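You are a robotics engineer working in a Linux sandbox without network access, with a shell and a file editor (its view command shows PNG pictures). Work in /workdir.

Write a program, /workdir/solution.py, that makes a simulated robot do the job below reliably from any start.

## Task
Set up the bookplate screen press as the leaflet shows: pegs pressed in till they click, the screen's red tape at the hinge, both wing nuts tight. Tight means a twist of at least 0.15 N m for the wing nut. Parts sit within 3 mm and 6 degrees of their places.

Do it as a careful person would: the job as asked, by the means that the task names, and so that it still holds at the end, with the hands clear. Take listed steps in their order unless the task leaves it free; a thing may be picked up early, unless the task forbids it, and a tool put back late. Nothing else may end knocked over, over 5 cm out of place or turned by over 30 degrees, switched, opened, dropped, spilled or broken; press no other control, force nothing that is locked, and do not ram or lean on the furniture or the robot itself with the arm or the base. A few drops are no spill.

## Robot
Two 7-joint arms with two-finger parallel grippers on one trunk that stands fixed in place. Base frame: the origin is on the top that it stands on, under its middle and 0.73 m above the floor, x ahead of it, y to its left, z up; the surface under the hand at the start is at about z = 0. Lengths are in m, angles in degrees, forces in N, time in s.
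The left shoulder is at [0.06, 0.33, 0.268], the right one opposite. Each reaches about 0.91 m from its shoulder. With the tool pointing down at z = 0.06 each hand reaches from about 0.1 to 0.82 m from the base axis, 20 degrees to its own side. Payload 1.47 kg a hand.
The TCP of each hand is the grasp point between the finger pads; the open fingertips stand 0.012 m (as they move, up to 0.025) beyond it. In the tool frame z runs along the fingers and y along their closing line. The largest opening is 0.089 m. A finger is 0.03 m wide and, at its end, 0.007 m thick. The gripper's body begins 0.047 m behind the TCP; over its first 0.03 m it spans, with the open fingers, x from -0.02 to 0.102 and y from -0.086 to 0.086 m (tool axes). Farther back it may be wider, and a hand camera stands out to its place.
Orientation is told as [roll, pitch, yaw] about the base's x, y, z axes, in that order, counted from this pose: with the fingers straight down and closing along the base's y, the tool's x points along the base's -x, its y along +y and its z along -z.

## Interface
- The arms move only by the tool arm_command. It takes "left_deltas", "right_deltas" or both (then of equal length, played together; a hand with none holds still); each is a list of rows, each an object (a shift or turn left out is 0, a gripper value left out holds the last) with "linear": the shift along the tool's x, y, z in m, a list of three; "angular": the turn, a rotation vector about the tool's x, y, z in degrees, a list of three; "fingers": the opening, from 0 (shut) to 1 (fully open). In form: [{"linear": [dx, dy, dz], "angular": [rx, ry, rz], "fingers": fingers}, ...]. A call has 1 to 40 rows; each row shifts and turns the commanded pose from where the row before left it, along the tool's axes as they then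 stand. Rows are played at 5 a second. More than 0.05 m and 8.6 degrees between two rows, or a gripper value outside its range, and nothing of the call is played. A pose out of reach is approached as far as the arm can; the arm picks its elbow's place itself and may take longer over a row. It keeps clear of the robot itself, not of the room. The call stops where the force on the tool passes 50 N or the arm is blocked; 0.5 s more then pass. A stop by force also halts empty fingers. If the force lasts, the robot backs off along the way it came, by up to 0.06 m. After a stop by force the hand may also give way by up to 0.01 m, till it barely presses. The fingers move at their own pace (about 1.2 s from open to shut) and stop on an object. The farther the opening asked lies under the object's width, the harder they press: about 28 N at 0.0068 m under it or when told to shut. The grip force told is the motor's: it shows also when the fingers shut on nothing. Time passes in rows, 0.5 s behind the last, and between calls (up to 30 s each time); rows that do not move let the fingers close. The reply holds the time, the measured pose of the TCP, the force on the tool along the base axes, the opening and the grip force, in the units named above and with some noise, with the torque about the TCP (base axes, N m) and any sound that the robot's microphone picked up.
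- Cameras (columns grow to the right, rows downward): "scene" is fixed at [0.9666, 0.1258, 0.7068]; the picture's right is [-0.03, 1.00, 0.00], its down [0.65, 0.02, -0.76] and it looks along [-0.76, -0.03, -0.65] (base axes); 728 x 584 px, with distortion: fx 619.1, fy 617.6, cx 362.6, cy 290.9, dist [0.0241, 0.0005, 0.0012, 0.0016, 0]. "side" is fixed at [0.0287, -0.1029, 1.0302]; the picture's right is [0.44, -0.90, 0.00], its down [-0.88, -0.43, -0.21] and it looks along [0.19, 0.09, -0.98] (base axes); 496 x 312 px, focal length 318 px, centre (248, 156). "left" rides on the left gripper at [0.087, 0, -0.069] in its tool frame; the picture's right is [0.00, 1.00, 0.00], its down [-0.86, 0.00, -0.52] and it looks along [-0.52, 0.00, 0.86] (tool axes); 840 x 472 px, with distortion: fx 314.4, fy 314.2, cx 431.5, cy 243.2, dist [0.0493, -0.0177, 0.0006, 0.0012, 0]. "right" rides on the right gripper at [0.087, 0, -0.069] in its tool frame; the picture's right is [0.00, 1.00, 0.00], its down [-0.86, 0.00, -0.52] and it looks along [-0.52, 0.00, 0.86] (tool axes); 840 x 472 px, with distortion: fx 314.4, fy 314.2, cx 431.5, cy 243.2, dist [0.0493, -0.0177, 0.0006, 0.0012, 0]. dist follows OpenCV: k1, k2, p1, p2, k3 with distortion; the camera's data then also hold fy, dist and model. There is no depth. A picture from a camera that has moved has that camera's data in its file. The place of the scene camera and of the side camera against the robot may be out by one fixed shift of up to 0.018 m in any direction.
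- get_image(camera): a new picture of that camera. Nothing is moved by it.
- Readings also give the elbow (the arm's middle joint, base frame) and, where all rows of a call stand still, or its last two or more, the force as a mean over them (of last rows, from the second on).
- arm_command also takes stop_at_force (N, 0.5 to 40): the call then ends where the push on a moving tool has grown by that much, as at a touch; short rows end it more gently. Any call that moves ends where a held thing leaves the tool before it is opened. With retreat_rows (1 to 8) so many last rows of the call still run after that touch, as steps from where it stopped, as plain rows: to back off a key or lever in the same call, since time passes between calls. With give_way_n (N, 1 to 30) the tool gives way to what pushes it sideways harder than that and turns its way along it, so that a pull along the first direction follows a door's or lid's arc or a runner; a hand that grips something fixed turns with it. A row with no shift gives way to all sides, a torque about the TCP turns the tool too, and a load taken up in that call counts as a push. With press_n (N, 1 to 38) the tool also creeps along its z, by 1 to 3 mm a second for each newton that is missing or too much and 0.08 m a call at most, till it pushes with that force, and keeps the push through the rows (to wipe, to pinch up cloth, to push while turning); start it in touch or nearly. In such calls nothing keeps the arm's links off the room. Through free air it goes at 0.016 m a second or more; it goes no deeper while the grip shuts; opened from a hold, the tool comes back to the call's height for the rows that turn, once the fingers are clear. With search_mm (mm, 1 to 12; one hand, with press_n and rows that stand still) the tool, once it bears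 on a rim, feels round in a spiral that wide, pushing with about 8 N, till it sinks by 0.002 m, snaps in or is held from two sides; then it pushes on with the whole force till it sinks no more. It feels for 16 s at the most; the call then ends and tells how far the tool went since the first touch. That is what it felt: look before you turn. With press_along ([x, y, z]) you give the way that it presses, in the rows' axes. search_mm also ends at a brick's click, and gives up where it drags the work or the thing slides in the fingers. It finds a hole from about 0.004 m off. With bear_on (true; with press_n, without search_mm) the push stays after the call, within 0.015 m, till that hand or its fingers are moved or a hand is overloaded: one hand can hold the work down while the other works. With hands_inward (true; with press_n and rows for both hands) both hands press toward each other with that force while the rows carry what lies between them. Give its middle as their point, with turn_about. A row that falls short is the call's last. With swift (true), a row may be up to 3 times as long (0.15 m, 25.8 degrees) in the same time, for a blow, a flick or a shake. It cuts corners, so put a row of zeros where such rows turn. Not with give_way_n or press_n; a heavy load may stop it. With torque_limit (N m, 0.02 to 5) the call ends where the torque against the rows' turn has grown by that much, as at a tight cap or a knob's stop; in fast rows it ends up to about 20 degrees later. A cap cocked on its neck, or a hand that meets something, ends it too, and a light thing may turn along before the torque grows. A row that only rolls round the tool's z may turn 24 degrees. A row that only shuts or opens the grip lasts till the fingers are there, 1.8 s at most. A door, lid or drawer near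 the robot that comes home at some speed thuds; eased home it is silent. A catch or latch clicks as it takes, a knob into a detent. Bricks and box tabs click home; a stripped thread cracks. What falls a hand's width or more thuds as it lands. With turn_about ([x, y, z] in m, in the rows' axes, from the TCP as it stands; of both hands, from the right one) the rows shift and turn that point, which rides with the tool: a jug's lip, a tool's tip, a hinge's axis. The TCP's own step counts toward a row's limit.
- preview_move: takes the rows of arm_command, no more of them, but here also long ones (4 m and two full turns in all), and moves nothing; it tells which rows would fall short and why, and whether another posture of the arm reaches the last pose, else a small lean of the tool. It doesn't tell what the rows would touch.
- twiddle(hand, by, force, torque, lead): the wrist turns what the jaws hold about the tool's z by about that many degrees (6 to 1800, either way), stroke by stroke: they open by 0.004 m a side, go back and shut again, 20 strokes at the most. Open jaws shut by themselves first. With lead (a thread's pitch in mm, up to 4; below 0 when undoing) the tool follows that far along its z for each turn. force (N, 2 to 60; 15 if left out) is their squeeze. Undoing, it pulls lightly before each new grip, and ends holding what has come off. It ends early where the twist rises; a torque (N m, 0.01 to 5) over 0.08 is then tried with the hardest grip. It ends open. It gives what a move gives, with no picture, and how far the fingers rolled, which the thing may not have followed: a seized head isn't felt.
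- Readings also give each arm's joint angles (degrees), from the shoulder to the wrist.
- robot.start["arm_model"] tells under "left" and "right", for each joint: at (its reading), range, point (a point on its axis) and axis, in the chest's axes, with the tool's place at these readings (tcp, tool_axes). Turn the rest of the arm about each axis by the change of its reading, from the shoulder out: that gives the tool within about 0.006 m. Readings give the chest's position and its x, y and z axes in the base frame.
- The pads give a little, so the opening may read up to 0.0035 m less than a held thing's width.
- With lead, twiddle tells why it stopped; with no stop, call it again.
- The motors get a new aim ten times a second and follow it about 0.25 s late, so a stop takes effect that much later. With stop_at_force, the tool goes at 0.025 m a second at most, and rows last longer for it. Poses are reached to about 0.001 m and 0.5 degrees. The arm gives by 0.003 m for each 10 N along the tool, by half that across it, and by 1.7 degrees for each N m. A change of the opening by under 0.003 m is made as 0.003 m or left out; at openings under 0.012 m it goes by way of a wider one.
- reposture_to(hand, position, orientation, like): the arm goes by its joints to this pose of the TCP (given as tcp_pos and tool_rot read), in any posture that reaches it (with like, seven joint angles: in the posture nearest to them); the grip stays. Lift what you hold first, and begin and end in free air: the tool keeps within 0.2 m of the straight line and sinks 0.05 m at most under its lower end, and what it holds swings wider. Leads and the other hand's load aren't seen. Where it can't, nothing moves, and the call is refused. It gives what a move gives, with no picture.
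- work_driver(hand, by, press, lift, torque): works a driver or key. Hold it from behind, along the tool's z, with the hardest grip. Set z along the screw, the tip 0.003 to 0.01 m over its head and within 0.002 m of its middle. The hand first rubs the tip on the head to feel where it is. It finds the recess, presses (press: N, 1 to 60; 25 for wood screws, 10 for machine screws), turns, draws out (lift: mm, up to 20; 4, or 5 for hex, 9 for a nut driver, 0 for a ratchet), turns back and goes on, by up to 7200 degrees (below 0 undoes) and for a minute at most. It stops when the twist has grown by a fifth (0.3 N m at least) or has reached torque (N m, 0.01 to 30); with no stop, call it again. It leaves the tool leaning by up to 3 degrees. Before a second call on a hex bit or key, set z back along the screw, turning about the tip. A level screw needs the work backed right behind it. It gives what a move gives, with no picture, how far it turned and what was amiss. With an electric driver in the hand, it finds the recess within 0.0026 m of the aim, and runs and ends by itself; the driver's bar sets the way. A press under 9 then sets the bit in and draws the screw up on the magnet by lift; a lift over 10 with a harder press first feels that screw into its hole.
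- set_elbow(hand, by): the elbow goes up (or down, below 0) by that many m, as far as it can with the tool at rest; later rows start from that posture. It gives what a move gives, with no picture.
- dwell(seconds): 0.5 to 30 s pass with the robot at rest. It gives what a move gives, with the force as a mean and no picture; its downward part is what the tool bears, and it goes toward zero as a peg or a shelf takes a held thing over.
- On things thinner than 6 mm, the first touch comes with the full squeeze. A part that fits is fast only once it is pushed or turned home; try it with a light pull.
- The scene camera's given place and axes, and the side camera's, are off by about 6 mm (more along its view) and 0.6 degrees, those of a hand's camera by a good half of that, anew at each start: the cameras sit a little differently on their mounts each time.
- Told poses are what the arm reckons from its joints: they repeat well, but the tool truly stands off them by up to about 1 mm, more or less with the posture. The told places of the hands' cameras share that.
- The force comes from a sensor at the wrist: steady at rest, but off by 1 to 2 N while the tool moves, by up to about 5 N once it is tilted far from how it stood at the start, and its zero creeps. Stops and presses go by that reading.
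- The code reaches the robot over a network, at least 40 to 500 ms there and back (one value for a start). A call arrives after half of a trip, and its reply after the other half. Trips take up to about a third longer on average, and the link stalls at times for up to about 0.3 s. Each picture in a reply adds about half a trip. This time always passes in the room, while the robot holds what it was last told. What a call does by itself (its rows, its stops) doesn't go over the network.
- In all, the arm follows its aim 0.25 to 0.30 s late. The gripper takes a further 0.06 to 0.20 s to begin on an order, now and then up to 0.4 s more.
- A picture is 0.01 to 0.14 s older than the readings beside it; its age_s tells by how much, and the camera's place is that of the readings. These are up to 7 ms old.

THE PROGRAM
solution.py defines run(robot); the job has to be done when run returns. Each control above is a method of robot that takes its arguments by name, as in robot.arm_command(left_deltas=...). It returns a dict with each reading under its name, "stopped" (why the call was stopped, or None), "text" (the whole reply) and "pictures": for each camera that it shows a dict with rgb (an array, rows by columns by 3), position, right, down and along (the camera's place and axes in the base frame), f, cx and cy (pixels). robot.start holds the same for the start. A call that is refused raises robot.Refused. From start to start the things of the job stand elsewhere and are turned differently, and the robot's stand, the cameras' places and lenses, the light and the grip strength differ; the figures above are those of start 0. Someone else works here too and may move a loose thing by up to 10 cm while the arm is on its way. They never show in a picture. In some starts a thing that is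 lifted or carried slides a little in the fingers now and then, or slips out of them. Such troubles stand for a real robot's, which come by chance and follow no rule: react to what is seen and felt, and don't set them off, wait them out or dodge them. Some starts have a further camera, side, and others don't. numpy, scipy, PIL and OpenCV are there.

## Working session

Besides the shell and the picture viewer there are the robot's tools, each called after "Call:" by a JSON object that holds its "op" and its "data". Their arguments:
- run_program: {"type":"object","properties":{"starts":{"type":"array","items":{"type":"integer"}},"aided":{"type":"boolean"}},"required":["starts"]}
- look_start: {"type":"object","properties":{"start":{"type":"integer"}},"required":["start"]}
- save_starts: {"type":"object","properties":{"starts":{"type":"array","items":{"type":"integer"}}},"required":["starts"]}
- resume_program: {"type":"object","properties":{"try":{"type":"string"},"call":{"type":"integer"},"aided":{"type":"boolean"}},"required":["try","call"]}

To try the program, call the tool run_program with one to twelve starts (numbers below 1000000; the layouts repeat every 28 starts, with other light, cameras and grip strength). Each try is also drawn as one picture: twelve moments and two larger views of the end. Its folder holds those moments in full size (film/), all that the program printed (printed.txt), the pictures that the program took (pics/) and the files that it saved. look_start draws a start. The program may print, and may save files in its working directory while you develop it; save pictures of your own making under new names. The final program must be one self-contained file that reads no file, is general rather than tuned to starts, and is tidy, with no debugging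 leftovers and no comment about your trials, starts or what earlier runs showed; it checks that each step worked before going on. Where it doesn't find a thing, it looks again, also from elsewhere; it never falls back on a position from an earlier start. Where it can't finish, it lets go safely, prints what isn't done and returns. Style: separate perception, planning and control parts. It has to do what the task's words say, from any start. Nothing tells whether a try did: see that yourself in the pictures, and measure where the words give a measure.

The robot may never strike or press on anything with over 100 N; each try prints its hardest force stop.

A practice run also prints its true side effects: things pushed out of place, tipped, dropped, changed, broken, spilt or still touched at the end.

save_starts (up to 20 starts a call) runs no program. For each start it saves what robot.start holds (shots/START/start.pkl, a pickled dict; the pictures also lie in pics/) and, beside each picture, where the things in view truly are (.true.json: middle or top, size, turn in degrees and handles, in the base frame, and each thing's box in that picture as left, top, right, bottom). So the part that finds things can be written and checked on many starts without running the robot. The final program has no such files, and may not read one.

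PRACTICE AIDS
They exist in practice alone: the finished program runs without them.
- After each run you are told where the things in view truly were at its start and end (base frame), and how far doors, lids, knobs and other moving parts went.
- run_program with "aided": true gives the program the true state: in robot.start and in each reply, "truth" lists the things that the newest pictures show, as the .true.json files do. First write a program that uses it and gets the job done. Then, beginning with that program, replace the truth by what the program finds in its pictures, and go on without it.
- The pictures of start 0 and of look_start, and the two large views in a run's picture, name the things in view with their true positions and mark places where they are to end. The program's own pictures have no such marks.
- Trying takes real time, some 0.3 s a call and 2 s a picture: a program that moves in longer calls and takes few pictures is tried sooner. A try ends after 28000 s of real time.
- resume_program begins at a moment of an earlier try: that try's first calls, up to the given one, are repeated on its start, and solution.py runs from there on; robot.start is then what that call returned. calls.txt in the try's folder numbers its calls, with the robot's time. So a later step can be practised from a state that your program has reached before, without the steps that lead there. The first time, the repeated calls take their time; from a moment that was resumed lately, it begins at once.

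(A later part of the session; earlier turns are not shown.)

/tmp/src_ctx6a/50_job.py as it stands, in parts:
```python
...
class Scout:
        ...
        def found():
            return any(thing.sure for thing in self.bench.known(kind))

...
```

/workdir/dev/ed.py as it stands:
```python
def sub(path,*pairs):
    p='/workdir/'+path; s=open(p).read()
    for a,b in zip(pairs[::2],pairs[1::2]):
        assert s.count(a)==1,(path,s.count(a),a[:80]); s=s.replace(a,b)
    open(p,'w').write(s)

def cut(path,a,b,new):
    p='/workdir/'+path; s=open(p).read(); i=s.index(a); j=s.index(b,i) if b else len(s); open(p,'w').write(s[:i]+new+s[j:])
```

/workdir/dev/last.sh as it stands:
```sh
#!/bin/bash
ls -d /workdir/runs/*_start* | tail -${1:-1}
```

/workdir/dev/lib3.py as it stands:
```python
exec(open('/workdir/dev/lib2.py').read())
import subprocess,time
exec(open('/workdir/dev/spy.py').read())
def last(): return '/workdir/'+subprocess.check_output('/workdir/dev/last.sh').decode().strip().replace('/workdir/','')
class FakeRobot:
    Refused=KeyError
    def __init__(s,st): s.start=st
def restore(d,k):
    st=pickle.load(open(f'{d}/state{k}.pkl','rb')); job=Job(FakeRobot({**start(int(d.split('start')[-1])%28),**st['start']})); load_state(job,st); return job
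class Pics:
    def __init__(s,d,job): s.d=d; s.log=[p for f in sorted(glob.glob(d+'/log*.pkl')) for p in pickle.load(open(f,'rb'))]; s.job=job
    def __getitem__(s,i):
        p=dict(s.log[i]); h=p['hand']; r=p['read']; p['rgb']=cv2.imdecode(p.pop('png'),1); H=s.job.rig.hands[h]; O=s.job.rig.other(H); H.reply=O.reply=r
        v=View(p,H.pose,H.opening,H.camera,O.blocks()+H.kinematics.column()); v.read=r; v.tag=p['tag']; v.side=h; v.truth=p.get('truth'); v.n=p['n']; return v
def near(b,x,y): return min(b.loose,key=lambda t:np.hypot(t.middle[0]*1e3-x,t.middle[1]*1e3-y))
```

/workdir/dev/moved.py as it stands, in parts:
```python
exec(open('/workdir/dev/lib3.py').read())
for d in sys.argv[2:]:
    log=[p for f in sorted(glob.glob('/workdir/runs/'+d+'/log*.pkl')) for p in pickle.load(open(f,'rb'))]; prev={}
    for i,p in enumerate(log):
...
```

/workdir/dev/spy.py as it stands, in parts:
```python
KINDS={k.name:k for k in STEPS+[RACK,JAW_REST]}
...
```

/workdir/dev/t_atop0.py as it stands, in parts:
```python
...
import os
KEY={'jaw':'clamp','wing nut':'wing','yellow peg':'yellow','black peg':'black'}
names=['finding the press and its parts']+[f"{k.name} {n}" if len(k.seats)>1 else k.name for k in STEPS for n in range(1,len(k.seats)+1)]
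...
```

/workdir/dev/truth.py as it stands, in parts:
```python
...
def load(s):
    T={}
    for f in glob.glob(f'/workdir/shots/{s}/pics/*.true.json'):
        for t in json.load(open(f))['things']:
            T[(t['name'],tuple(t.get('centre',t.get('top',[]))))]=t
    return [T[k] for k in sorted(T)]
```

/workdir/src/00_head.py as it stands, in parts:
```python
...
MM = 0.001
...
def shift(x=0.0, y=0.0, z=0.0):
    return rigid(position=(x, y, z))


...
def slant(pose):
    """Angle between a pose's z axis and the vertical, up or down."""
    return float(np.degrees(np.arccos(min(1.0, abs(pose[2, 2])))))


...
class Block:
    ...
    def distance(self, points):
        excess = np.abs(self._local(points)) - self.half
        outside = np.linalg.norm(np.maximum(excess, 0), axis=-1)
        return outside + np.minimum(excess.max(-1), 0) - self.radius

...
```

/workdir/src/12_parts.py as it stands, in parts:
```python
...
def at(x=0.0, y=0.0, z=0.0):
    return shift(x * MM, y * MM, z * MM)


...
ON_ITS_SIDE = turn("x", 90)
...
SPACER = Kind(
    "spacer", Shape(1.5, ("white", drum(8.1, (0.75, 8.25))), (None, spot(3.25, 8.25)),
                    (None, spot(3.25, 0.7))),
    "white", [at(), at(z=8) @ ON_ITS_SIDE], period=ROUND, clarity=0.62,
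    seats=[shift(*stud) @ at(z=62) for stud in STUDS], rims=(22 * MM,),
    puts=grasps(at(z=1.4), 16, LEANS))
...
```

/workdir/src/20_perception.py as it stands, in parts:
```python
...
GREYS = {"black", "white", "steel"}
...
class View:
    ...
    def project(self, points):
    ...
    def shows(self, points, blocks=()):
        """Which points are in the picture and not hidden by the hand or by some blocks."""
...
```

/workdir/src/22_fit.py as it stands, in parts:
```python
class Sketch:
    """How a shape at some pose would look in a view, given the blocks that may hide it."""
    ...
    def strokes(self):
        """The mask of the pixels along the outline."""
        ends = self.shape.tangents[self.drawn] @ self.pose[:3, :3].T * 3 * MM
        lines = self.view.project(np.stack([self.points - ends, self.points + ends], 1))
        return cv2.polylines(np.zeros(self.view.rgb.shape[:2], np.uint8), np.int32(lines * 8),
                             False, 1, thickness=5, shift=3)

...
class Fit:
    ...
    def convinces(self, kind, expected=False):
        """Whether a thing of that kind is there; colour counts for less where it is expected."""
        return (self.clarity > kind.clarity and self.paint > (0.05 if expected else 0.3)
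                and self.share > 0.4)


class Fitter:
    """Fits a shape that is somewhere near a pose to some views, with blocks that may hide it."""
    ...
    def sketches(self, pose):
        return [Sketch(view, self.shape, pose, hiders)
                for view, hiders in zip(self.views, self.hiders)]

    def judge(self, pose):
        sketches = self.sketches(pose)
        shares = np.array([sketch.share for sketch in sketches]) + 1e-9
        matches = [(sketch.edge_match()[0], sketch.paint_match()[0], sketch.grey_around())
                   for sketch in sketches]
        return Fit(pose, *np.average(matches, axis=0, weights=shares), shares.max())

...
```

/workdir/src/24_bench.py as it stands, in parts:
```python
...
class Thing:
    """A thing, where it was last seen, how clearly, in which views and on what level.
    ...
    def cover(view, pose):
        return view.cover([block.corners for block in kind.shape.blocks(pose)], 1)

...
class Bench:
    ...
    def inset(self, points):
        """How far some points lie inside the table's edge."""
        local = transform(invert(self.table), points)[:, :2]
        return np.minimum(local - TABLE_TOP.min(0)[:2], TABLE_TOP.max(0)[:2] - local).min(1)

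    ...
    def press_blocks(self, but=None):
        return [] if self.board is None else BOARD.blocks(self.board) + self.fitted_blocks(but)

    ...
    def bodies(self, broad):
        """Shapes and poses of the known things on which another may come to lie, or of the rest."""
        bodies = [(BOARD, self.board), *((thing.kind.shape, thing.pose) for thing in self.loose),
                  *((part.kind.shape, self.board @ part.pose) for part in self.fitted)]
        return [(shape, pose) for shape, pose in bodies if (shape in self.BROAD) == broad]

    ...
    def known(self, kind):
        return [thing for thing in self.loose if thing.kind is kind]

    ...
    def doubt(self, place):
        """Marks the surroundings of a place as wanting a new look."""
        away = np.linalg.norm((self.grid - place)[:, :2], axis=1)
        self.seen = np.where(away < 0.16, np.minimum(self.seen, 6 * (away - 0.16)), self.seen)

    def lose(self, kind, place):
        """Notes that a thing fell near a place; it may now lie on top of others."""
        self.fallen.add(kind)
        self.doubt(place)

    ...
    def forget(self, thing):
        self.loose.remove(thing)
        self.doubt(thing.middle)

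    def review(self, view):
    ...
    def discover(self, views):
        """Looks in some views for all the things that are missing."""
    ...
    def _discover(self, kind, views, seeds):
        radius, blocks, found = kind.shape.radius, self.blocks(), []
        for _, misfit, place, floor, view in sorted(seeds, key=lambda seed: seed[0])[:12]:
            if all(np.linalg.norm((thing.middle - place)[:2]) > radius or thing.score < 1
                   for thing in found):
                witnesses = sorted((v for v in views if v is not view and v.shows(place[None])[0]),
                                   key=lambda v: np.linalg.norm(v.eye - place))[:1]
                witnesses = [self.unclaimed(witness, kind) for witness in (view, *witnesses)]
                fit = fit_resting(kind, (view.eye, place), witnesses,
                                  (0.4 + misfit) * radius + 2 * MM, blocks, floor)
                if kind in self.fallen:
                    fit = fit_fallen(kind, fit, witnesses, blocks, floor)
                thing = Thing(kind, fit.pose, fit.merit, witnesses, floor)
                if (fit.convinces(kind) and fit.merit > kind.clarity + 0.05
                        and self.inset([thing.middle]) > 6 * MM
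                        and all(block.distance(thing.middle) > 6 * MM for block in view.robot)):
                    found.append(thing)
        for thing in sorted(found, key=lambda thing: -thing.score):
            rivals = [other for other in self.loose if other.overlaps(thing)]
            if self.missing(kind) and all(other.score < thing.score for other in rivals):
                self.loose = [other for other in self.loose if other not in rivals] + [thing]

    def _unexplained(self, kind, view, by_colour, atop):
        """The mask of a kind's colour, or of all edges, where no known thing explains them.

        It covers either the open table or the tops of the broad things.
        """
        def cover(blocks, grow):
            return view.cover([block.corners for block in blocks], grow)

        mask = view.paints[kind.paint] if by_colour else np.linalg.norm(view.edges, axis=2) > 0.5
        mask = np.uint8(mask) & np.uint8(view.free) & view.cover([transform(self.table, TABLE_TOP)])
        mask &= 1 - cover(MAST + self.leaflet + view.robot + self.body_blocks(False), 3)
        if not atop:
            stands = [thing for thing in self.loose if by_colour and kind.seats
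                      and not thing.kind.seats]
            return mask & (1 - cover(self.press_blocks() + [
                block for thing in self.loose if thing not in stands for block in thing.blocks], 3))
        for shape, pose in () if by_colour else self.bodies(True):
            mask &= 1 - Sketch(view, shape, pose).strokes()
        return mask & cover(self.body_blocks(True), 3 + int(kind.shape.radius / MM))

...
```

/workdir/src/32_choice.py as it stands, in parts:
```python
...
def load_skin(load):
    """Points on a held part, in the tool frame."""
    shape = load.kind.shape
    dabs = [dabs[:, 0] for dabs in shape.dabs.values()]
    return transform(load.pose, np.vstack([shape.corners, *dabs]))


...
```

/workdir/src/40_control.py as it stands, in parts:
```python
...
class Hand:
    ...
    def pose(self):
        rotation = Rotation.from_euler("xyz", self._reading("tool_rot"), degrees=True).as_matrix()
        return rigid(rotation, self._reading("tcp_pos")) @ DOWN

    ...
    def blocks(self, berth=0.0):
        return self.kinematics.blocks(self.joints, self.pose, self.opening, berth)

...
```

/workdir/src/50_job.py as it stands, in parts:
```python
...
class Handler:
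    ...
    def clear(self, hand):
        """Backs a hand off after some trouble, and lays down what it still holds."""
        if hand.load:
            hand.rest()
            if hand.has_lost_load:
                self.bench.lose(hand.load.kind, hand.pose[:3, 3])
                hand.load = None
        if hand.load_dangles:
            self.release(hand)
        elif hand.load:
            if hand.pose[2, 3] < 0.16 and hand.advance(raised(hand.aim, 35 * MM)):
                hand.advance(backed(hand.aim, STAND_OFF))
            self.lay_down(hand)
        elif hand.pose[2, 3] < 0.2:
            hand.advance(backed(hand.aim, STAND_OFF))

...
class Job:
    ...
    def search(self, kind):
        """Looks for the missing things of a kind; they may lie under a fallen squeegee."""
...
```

```bash
cd /workdir; cp old/solution_049.py solution.py; sed -n '/STEP 11/,/STEP 12/p' runs/050_start305/trace.txt | grep "#" | grep -v "route\|PIC \|measure_board" | sed 's/  */ /g; s/cpu.*//' | cut -c1-130 | uniq -c | head -60; grep "spacer" runs/050_start305/trace.txt | head -8 | sed 's/  */ /g' | grep -o "spacer\[[^]]*\][0-9.]*\|remeasure spacer.*"
```

```text
      1 # STEP 11 spacer 2
      1 # forget spacer [446.9 231.8 8.2] 
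      1 # PRINT spacer 2: no hand can bring the spacer from where it lies to its place
      1 # discover spacer[535. 325. 8.]0.83 missing:spacer 
      1 # forget spacer [535.2 325.4 8.3] 
      1 # discover missing:spacer 
      1 # discover spacer[684. 337. 8.]1.05 missing: 
      1 # forget spacer [684.2 336.8 8. ] 
      1 # PRINT spacer 2: no hand can bring the spacer from where it lies to its place
      4 # discover missing:spacer 
      1 # discover spacer[711. 337. 8.]1.21 missing: 
      1 # forget spacer [711.4 337. 8. ] 
      1 # PRINT spacer 2: no hand can bring the spacer from where it lies to its place
      1 # discover spacer[715. 337. 8.]0.81 spacer[658. 337. 8.]0.79 missing:spacer 
      1 # forget spacer [715.4 337.2 7.8] 
      1 # forget spacer [658.2 337.2 7.7] 
      1 # discover missing:spacer 
      1 # discover spacer[535. -50. 8.]0.89 missing:spacer 
      1 # forget spacer [535.2 -49.6 8. ] 
      1 # discover missing:spacer 
      1 # discover spacer[ 634. -129. 4.]1.22 missing: 
      1 # PICK spacer [ 634.5 -129.5 4.5] right cost0.6 slant15 open30 w16+0
      1 # remeasure spacer True [0.5 0.2 0.1][ 0. 0.1 -1.2] sc1.22>1.22 TRUE d[ 0. 0.7 -0.4] y-115.0 t0 
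      1 # discover missing: 
      1 # fit_load spacer v1 (False,) [0.2 0. 0.5][ 0.1 -0. -0. ] TRUE d[0.7 0.5 1.3] y-40.0 t0 
      1 # lower limit5.0 above0.7 off[0.5 0.6] F[0.1 0.1 5.3] click0 
      1 # inspect spacer True [0.3 0.6 0. ][ 0. 0.1 -0.3] TRUE d[-0.6 0.8 -0.5] y-39.0 t0 
      1 # inspect spacer True [-0.5 0.6 0. ][-0. -0.3 0.3] TRUE d[-0.8 0.5 -0.5] y-39.0 t0 
      1 # STATE 11 call 759
      1 # STEP 12 wing nut 1
spacer[ 464. -241. 4.]1.30
spacer[447. 232. 8.]1.10
remeasure spacer True [-0.1 -0.1 0.3][-0. 0.1 -0.8] sc1.30>1.30 TRUE d[ 0.4 0.9 -0.5] y-42.0 t0 cpu0.3
```

```bash
cd /workdir; export OMP_NUM_THREADS=1; cat > dev/phantoms.py <<'E'
exec(open('/workdir/dev/lib3.py').read())
import re
KEY={'jaw':'clamp','wing nut':'wing','yellow peg':'yellow','black peg':'black'}
tiles=[]; out=[]
for d in sorted(sum((glob.glob('/workdir/runs/'+a) for a in sys.argv[1:]),[])):
    if not glob.glob(d+'/state0.pkl'): continue
    job=restore(d,0); P=Pics(d,job); i=0; tr=[t for p in P.log for t in p['truth'] or []]
    for l in open(d+'/trace.txt'):
        if m:=re.search(r'PIC \w #(\d+)',l): i=int(m[1])
        if '# discover' in l:
            for n,xyz,s in re.findall(r' (spacer|wing nut|black peg|yellow peg|jaw|squeegee)\[([^\]]*)\]([\d.]+)',l):
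                c=np.array(xyz.split(),float)/1e3; s=float(s)
                if s>KINDS[n].clarity+.37 and min([np.linalg.norm((np.array(t['centre'])-c)[:2]) for t in tr if KEY.get(n,n) in t['name']]+[1])>0.025:
                    print(d[-12:],i,n,(c*1e3).round(),s); out.append((d,i,n,c,s))
                    js=[i] if P.log[i]['tag'][:4]!='find' else range(i+1)
                    v=min((P[j] for j in js),key=lambda v:np.linalg.norm(v.eye-c)+1-v.shows(c[None])[0]); u=v.project(c).astype(int); R=55; Z=2
                    im=np.pad(v.rgb,((R,R),(R,R),(0,0)))[u[1]:u[1]+2*R,u[0]:u[0]+2*R]
                    if im.shape[:2]!=(2*R,2*R): continue
                    im=cv2.resize(im,None,fx=Z,fy=Z,interpolation=cv2.INTER_CUBIC).copy(); cv2.circle(im,(R*Z,R*Z),2,(0,255,0),-1); cv2.putText(im,f'{d[-3:]} {n} {s}',(5,15),0,.5,(255,0,255)); tiles.append(im)
while len(tiles)%6: tiles.append(tiles[0]*0)
cv2.imwrite('/tmp/m.png',np.vstack([np.hstack(tiles[i:i+6]) for i in range(0,len(tiles),6)])[...,::-1]); pickle.dump(out,open('/tmp/ph.pkl','wb'))
E
python3 dev/phantoms.py '04[2-7]_*' '050_*'
```

```text
042_start248 63 spacer [ 165. -196.    4.] 1.43
042_start249 17 spacer [269. 233.   8.] 1.06
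042_start249 81 spacer [261. 233.   7.] 1.09
042_start251 105 jaw [349. 192.  54.] 0.9
042_start251 138 jaw [354. 194.  57.] 0.89
042_start251 156 jaw [357. 185.  56.] 0.91
042_start251 193 jaw [355. 185.  51.] 0.89
042_start251 215 jaw [358. 192.  69.] 0.94
042_start251 226 jaw [359. 194.  70.] 0.95
042_start251 250 jaw [357. 193.  56.] 0.88
042_start251 262 jaw [355. 186.  62.] 0.89
042_start251 285 jaw [354. 195.  58.] 0.92
042_start251 286 jaw [349. 165.  51.] 0.91
042_start251 288 jaw [356. 185.  64.] 0.9
042_start251 292 jaw [353. 187.  55.] 0.9
042_start251 313 jaw [356. 188.  54.] 0.88
044_start259 101 squeegee [ 302. -170.   25.] 1.08
044_start259 102 squeegee [ 360. -118.   26.] 0.96
044_start259 103 squeegee [ 328. -188.   28.] 0.97
044_start259 104 squeegee [ 319. -204.   26.] 1.14
044_start259 105 squeegee [ 299. -200.   25.] 1.05
044_start259 108 squeegee [ 333. -182.   26.] 0.93
044_start259 109 squeegee [ 304. -197.   26.] 0.87
044_start259 110 squeegee [ 324. -205.   26.] 1.13
044_start259 111 squeegee [ 299. -202.   25.] 0.93
044_start259 112 squeegee [ 361. -123.   27.] 0.89
044_start259 115 squeegee [ 325. -173.   25.] 0.93
044_start259 116 squeegee [ 294. -179.   25.] 0.98
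044_start259 119 squeegee [ 331. -180.   26.] 0.94
044_start259 120 squeegee [ 300. -182.   27.] 0.84
044_start259 121 squeegee [ 310. -205.   26.] 1.14
044_start259 123 squeegee [ 300. -196.   25.] 0.89
044_start259 124 squeegee [ 325. -179.   27.] 1.06
044_start259 125 squeegee [ 300. -180.   26.] 0.92
044_start259 126 squeegee [ 297. -172.   28.] 1.02
044_start259 128 squeegee [403.  -9.  26.] 0.93
044_start266 221 wing nut [458. 263.  30.] 0.85
044_start266 225 wing nut [338. 198.  42.] 0.79
044_start268 171 squeegee [355.  15.  26.] 0.89
046_start270 55 jaw [ -22. -250.   20.] 0.99
046_start270 64 jaw [ 499. -248.   14.] 0.92
046_start270 66 jaw [298. 355.  15.] 0.96
046_start283 47 jaw [448. 154.  16.] 0.93
046_start290 65 jaw [358. 185.  75.] 0.89
046_start290 70 jaw [245.  25.  17.] 1.03
046_start290 73 jaw [359. 185.  70.] 0.88
046_start290 98 spacer [365. 347.   8.] 1.01
047_start303 57 spacer [537.  34.   6.] 1.02
050_start305 16 spacer [447. 232.   8.] 1.1
050_start305 67 spacer [684. 337.   8.] 1.05
050_start305 72 spacer [711. 337.   8.] 1.21
```

View /tmp/m.png

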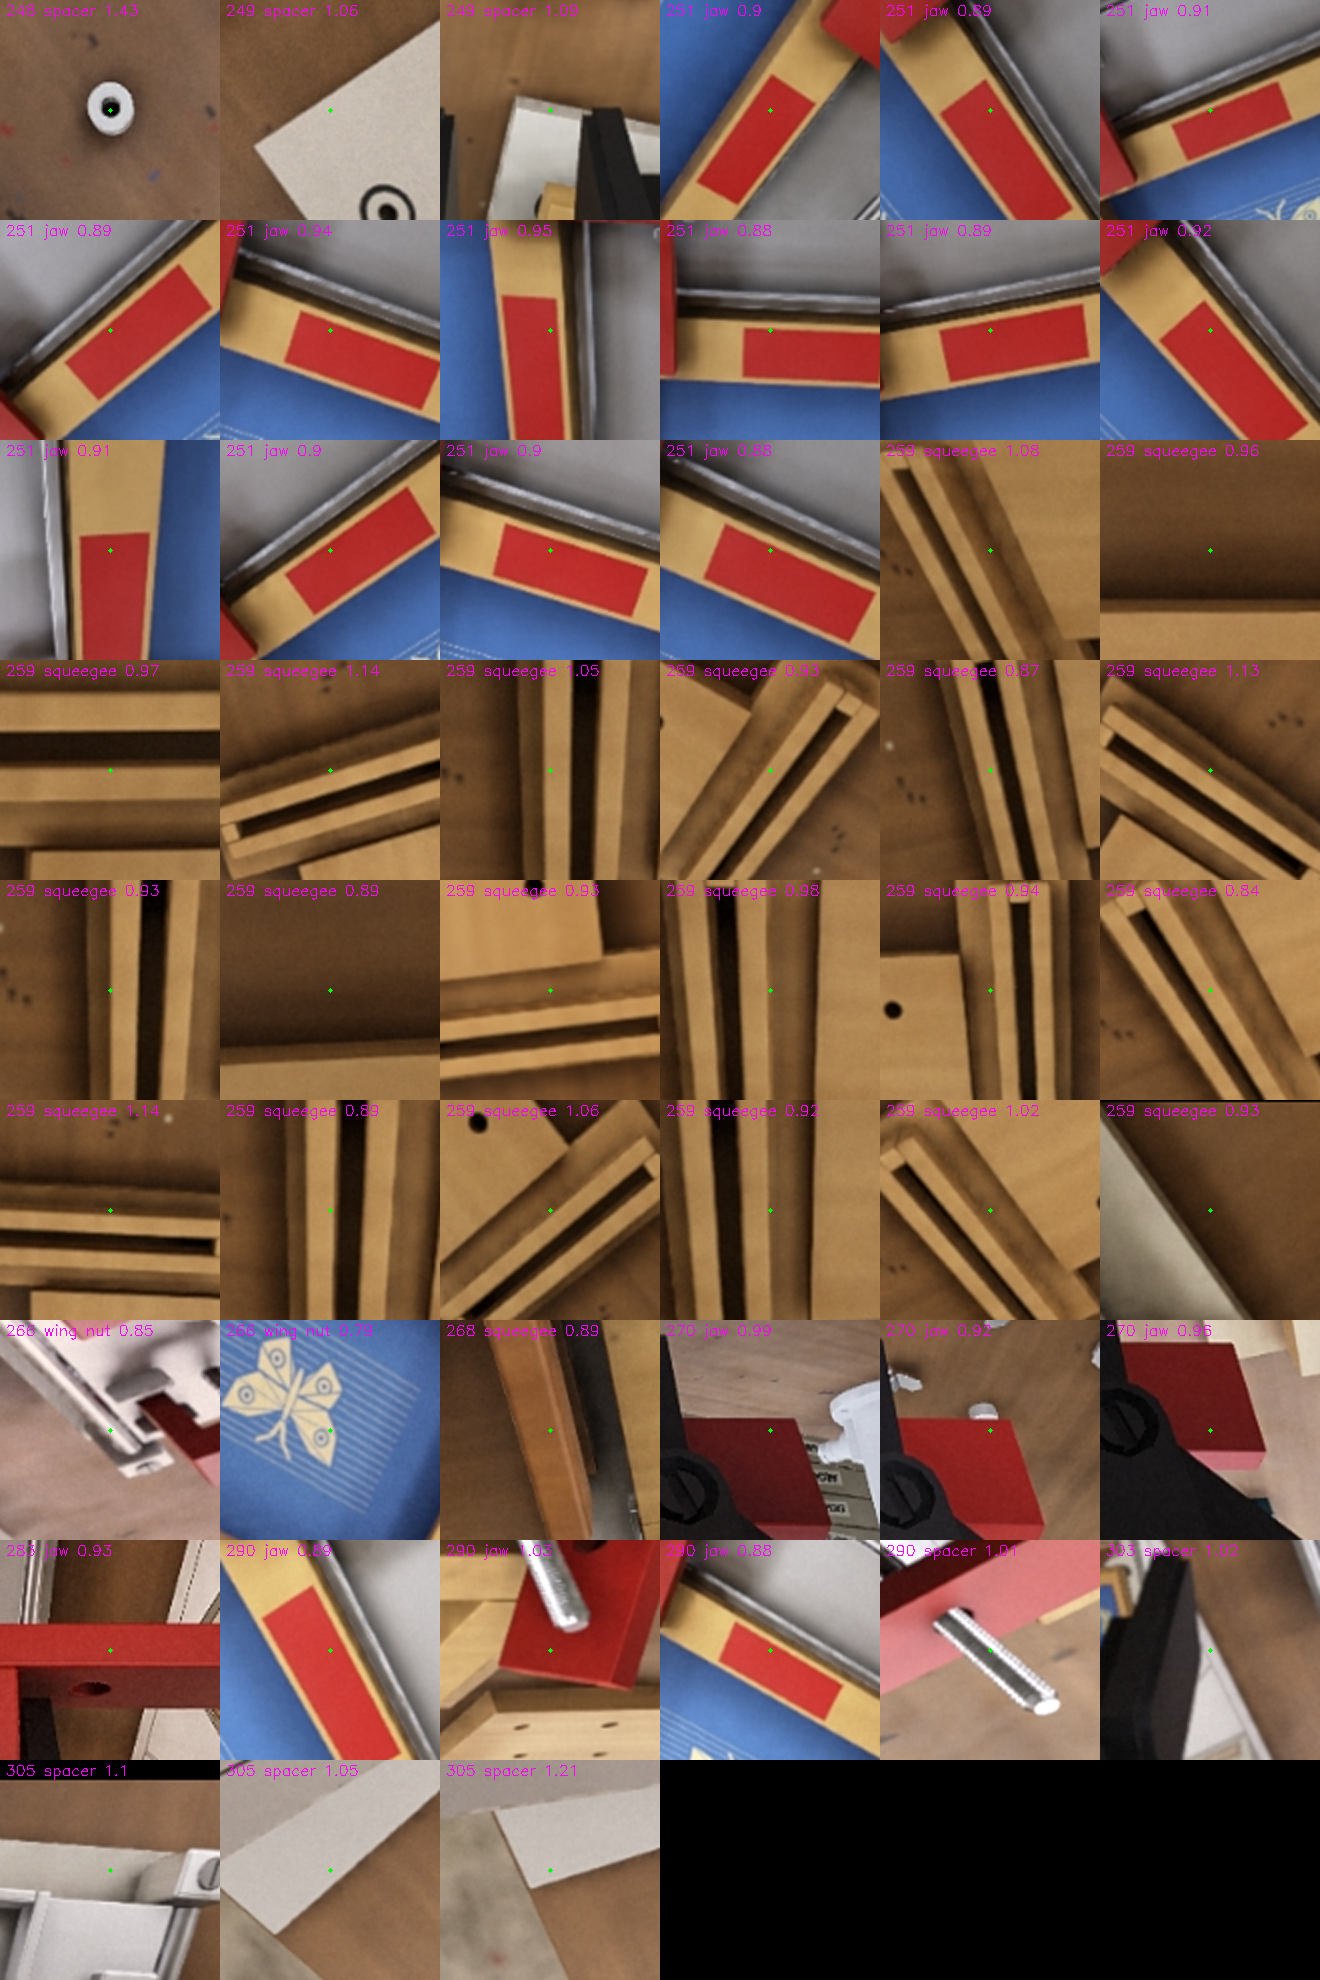

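```bash
cd /workdir; export OMP_NUM_THREADS=1; cat > /tmp/ph2.py <<'E'
exec(open('/workdir/dev/lib3.py').read())
d='/workdir/runs/050_start305'; tiles=[]
job=restore(d,10); b=job.bench; P=Pics(d,job)
T=list(b.known(SPACER))
for i in (67,72):
    b.loose=[t for t in b.loose if t.kind is not SPACER]; b.discover([P[i]]); T+=b.known(SPACER)
for th in T:
  for v in th.views:
    f=Fitter(SPACER.shape,th.pose,[v],b.blocks(but=th)); fit=f.judge(th.pose); print((th.middle*1e3).round(),round(th.score,2),slant(th.pose),np.round([fit.edge,fit.paint,fit.stray,fit.share,np.linalg.norm(v.eye-th.middle)],2))
    u=v.project(th.middle).astype(int); R=30; Z=4
    im=cv2.resize(np.pad(v.rgb,((R,R),(R,R),(0,0)))[u[1]:u[1]+2*R,u[0]:u[0]+2*R],None,fx=Z,fy=Z,interpolation=cv2.INTER_CUBIC).copy(); tiles.append(im.copy())
    for p in f.sketches(th.pose)[0].pixels: cv2.circle(im,tuple(((p-u+R+.37)*Z).astype(int).tolist()),1,(0,255,0),-1)
    tiles.append(im)
cv2.imwrite('/tmp/m.png',np.hstack(tiles)[...,::-1])
E
python3 /tmp/ph2.py
```

```text
[684. 337.   8.] 1.05 89.81200113185987 [0.8 0.9 0.1 0.7 0.3]
[711. 337.   8.] 1.21 89.80021470359753 [0.9 0.9 0.1 0.8 0.3]
```

View /tmp/m.png

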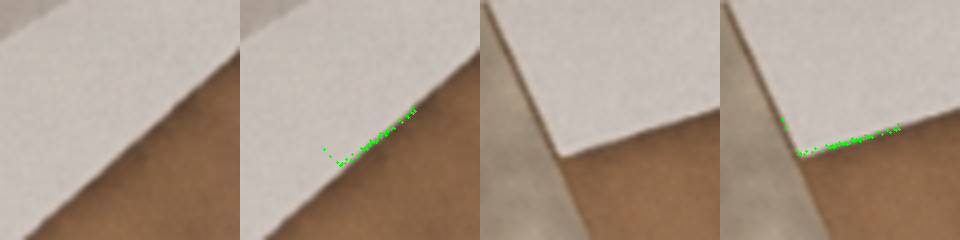

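```bash
cd /workdir; export OMP_NUM_THREADS=1; sed -n '/^class Shape/,$p' src/00_head.py | head -32; cat > /tmp/sh.py <<'E'
exec(open('/workdir/dev/lib3.py').read())
for d,i,n,c,s in pickle.load(open('/tmp/ph.pkl','rb')):
    if n!='spacer' or c[2]<.005: continue
    job=restore(d,0); b=job.bench; P=Pics(d,job); th=Thing(SPACER,shift(*c)@ON_ITS_SIDE@at(z=-4.5))
    js=[i] if P.log[i]['tag'][:4]!='find' else range(i+1)
    B=[k for t in b.loose if t.kind is not SPACER for k in t.blocks]+b.press_blocks()+b.leaflet
    print(d[-3:],[round(P[j].shows(load_skin(th),B).mean(),2) for j in js if P[j].shows(c[None])[0]])
E
python3 /tmp/sh.py | sed 's/np.float64//g'
```

```text
class Shape:
    """A body made of painted convex solids, with sample points on its edges and faces."""

    def __init__(self, spacing, *solids):
        self.solids = [corners for _, corners in solids]
        self.corners = np.vstack(self.solids)
        self.middle = (self.corners.min(0) + self.corners.max(0)) / 2
        self.radius = np.linalg.norm(self.corners - self.middle, axis=1).max()
        hulls = [ConvexHull(corners) for corners in self.solids]
        planes = [np.unique(hull.equations.round(6), axis=0) for hull in hulls]
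        self.planes = np.vstack(planes)
        self.groups = np.cumsum([0] + [len(group) for group in planes[:-1]])
        edges = np.array([row for hull in hulls for row in self._edges(hull, spacing * MM)])
        self.points, self.tangents, self.sides = edges[:, 0], edges[:, 1], edges[:, 2:]
        on_level_face = np.abs(self.sides[..., 2]).max(1) > 0.99
        self.creased = (edges[:, 2] * edges[:, 3]).sum(1) < np.where(on_level_face, 0.8, 0.5)
        self.dabs = {}
        for (paint, _), hull in zip(solids, hulls):
            if paint:
                self.dabs[paint] = np.vstack([self.dabs.get(paint, np.zeros((0, 2, 3))),
                                              self._dabs(hull, 2 * spacing * MM)])

    @staticmethod
    def _edges(hull, spacing):
        for face, neighbours in enumerate(hull.neighbors):
            for opposite, other in enumerate(neighbours):
                sides = hull.equations[[face, other], :3]
                if other > face and sides[0] @ sides[1] < 0.995:
                    a, b = hull.points[np.delete(hull.simplices[face], opposite)]
                    length = np.linalg.norm(b - a)
                    count = max(1, round(length / spacing))
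                    for share in (np.arange(count) + 0.5) / count:
249 [(0.02), (0.0), (0.0), (0.14), (0.02), (0.42), (0.06), (0.12), (0.0), (0.0), (0.0), (0.41)]
249 [(0.4)]
290 [(0.41)]
303 []
305 [(0.0), (0.0), (0.41), (0.0), (0.41), (0.0), (0.0), (0.0), (0.0)]
305 [(0.46)]
305 [(0.55)]
```

```bash
cd /workdir; export OMP_NUM_THREADS=1; grep -n "^GREYS" src/*.py; cat > /tmp/e.py <<'E'
exec(open('/workdir/dev/ed.py').read())
sub('src/00_head.py','''        self.solids = [corners for _, corners in solids]
''','''        self.paints, self.solids = zip(*solids)
''','''        for (paint, _), hull in zip(solids, hulls):''','''        for paint, hull in zip(self.paints, hulls):''')
sub('src/24_bench.py','''                if (fit.convinces(kind) and fit.merit > kind.clarity + 0.05
                        and self.inset([thing.middle]) > 6 * MM
                        and all(block.distance(thing.middle) > 6 * MM for block in view.robot)):
                    found.append(thing)
''','''                if fit.convinces(kind) and self._credible(thing, view, blocks):
                    found.append(thing)
''','''    def _unexplained(''','''    def _credible(self, thing, view, blocks):
        """Whether to believe in a new find; a piece of a grey one could be the edge of anything."""
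        kind = thing.kind
        return (thing.score > kind.clarity + 0.05 and self.inset([thing.middle])[0] > 6 * MM
                and all(block.distance(thing.middle) > 6 * MM for block in view.robot)
                and (kind.paint not in GREYS or view.shows(load_skin(thing), blocks).mean() > 0.6))

''','''        for shape, pose in () if by_colour else self.bodies(True):
            mask &= 1 - Sketch(view, shape, pose).strokes()
''','''        for shape, pose in self.bodies(True):
            alike = [block for block, paint in zip(shape.blocks(pose), shape.paints)
                     if paint == kind.paint]
            mask &= 1 - (cover(alike, 3) if by_colour else Sketch(view, shape, pose).strokes())
''','''        self.loose.remove(thing)
        self.doubt(thing.middle)
''','''        """Gives a thing up; unless it was in doubt all along, it is then sought nearby."""
        self.loose.remove(thing)
        if thing.sure or not thing.visits:
            self.doubt(thing.middle)
''')
sub('src/50_job.py','''            if hand.has_lost_load:
                self.bench.lose(hand.load.kind, hand.pose[:3, 3])
                hand.load = None
''','''            hand.load.width = min(hand.load.width, hand.opening)    # it may only have turned
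            if hand.opening < 1.5 * MM:
                self.bench.lose(hand.load.kind, hand.pose[:3, 3])
                hand.load = None
''')
E
python3 /tmp/e.py; sed -n '/    def blocks(self, pose)/,$p' src/00_head.py; ls dev | tr '\n' ' '
```

```text
src/20_perception.py:19:GREYS = {"black", "white", "steel"}
    def blocks(self, pose):
        return [Block.around(pose, corners) for corners in self.solids
                if np.ptp(corners[:, 2]) > 0.4 * MM]

    def hides(self, points, eye):
        """Which points this body hides from an eye; both are given in its own frame."""
        here = points @ self.planes[:, :3].T + self.planes[:, 3]
        there = self.planes[:, :3] @ eye + self.planes[:, 3]
        crossing = here / np.where(here == there, 1e-9, here - there)
        enters = np.where(here > 0, np.where(there > 0, 2, crossing), 0)
        leaves = np.where((here <= 0) & (there > 0), crossing, 1)
        return (np.maximum.reduceat(enters, self.groups, axis=1)
                < np.minimum.reduceat(leaves, self.groups, axis=1)).any(1)

    def outline(self, eye):
        """The indices of the edge points that show from an eye."""
        facing = np.einsum("nij,nj->ni", self.sides, eye - self.points) > 0
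        drawn = np.flatnonzero(np.where(facing.all(1), self.creased, facing.any(1)))
        lifted = (self.points[drawn] + 0.1 * MM * self.sides[drawn].sum(1)
                  + 0.002 * (eye - self.points[drawn]))
        return drawn[~self.hides(lifted, eye)]
atop.pkl build.sh cal.pkl cal0.py collect.py corr0.pkl ctx.sh dims.py e1.py e2.py ed.py fits.pkl inject.py inject2.py inject3.py last.sh lib.py lib2.py lib3.py lint.py mk.sh moved.py nt.sh phantoms.py rec.py showfits.py spy.py t_atop.py t_atop0.py t_berth.py t_end.py t_false.py t_find.py t_flip.py t_hop.py t_insp.py t_insp2.py t_lean.py t_low.py t_lying.py t_plan.py t_prev.py t_prev2.py t_prev3.py t_prev4.py t_reach.py t_route.py t_survey.py t_why.py tr.sh truth.py vis.py world.py xlib.py xp.py 
```

```bash
cd /workdir && md5sum solution.py old/solution_049.py && ls src dev old | head -100 && wc -l src/*.py solution.py && diff -r src old/src_ctx12b
```

```text
953af0936b2a1dc1804210d7978783a7  solution.py
953af0936b2a1dc1804210d7978783a7  old/solution_049.py
dev:
atop.pkl
build.sh
cal.pkl
cal0.py
collect.py
corr0.pkl
ctx.sh
dims.py
e1.py
e2.py
ed.py
fits.pkl
inject.py
inject2.py
inject3.py
last.sh
lib.py
lib2.py
lib3.py
lint.py
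mk.sh
moved.py
nt.sh
phantoms.py
rec.py
showfits.py
spy.py
t_atop.py
t_atop0.py
t_berth.py
t_end.py
t_false.py
t_find.py
t_flip.py
t_hop.py
t_insp.py
t_insp2.py
t_lean.py
t_low.py
t_lying.py
t_plan.py
t_prev.py
t_prev2.py
t_prev3.py
t_prev4.py
t_reach.py
t_route.py
t_survey.py
t_why.py
tr.sh
truth.py
vis.py
world.py
xlib.py
xp.py

old:
solution_049.py
src_ctx10a
src_ctx10b
src_ctx10c
src_ctx11a
src_ctx12a
src_ctx12b
src_ctx6a
src_ctx6b
src_ctx7a
src_ctx8a
src_ctx8b
src_ctx9a

src:
00_head.py
10_shapes.py
12_parts.py
20_perception.py
22_fit.py
24_bench.py
30_planning.py
32_choice.py
40_control.py
50_job.py
90_run.py
   230 src/00_head.py
    81 src/10_shapes.py
   193 src/12_parts.py
   243 src/20_perception.py
   205 src/22_fit.py
   471 src/24_bench.py
   256 src/30_planning.py
   375 src/32_choice.py
   353 src/40_control.py
   534 src/50_job.py
     9 src/90_run.py
  2940 solution.py
  5890 total
diff -r src/00_head.py old/src_ctx12b/00_head.py
168c168
<         self.paints, self.solids = zip(*solids)
---
>         self.solids = [corners for _, corners in solids]
181c181
<         for paint, hull in zip(self.paints, hulls):
---
>         for (paint, _), hull in zip(solids, hulls):
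diff -r src/24_bench.py old/src_ctx12b/24_bench.py
362d361
<         """Gives a thing up; unless it was in doubt all along, it is then sought nearby."""
364,365c363
<         if thing.sure or not thing.visits:
<             self.doubt(thing.middle)
---
>         self.doubt(thing.middle)
407c405,407
<                 if fit.convinces(kind) and self._credible(thing, view, blocks):
---
>                 if (fit.convinces(kind) and fit.merit > kind.clarity + 0.05
>                         and self.inset([thing.middle]) > 6 * MM
>                         and all(block.distance(thing.middle) > 6 * MM for block in view.robot)):
414,421c414
<     def _credible(self, thing, view, blocks):
<         """Whether to believe in a new find; a piece of a grey one could be the edge of anything."""
<         kind = thing.kind
<         return (thing.score > kind.clarity + 0.05 and self.inset([thing.middle])[0] > 6 * MM
<                 and all(block.distance(thing.middle) > 6 * MM for block in view.robot)
<                 and (kind.paint not in GREYS or view.shows(load_skin(thing), blocks).mean() > 0.6))
< 
< self, kind, view, by_colour, atop):
---
>     def _unexplained(self, kind, view, by_colour, atop):
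437,440c430,431
<         for shape, pose in self.bodies(True):
<             alike = [block for block, paint in zip(shape.blocks(pose), shape.paints)
<                      if paint == kind.paint]
<             mask &= 1 - (cover(alike, 3) if by_colour else Sketch(view, shape, pose).strokes())
---
>         for shape, pose in () if by_colour else self.bodies(True):
>             mask &= 1 - Sketch(view, shape, pose).strokes()
diff -r src/50_job.py old/src_ctx12b/50_job.py
205,206c205
<             hand.load.width = min(hand.load.width, hand.opening)    # it may only have turned
<             if hand.opening < 1.5 * MM:
---
>             if hand.has_lost_load:
```

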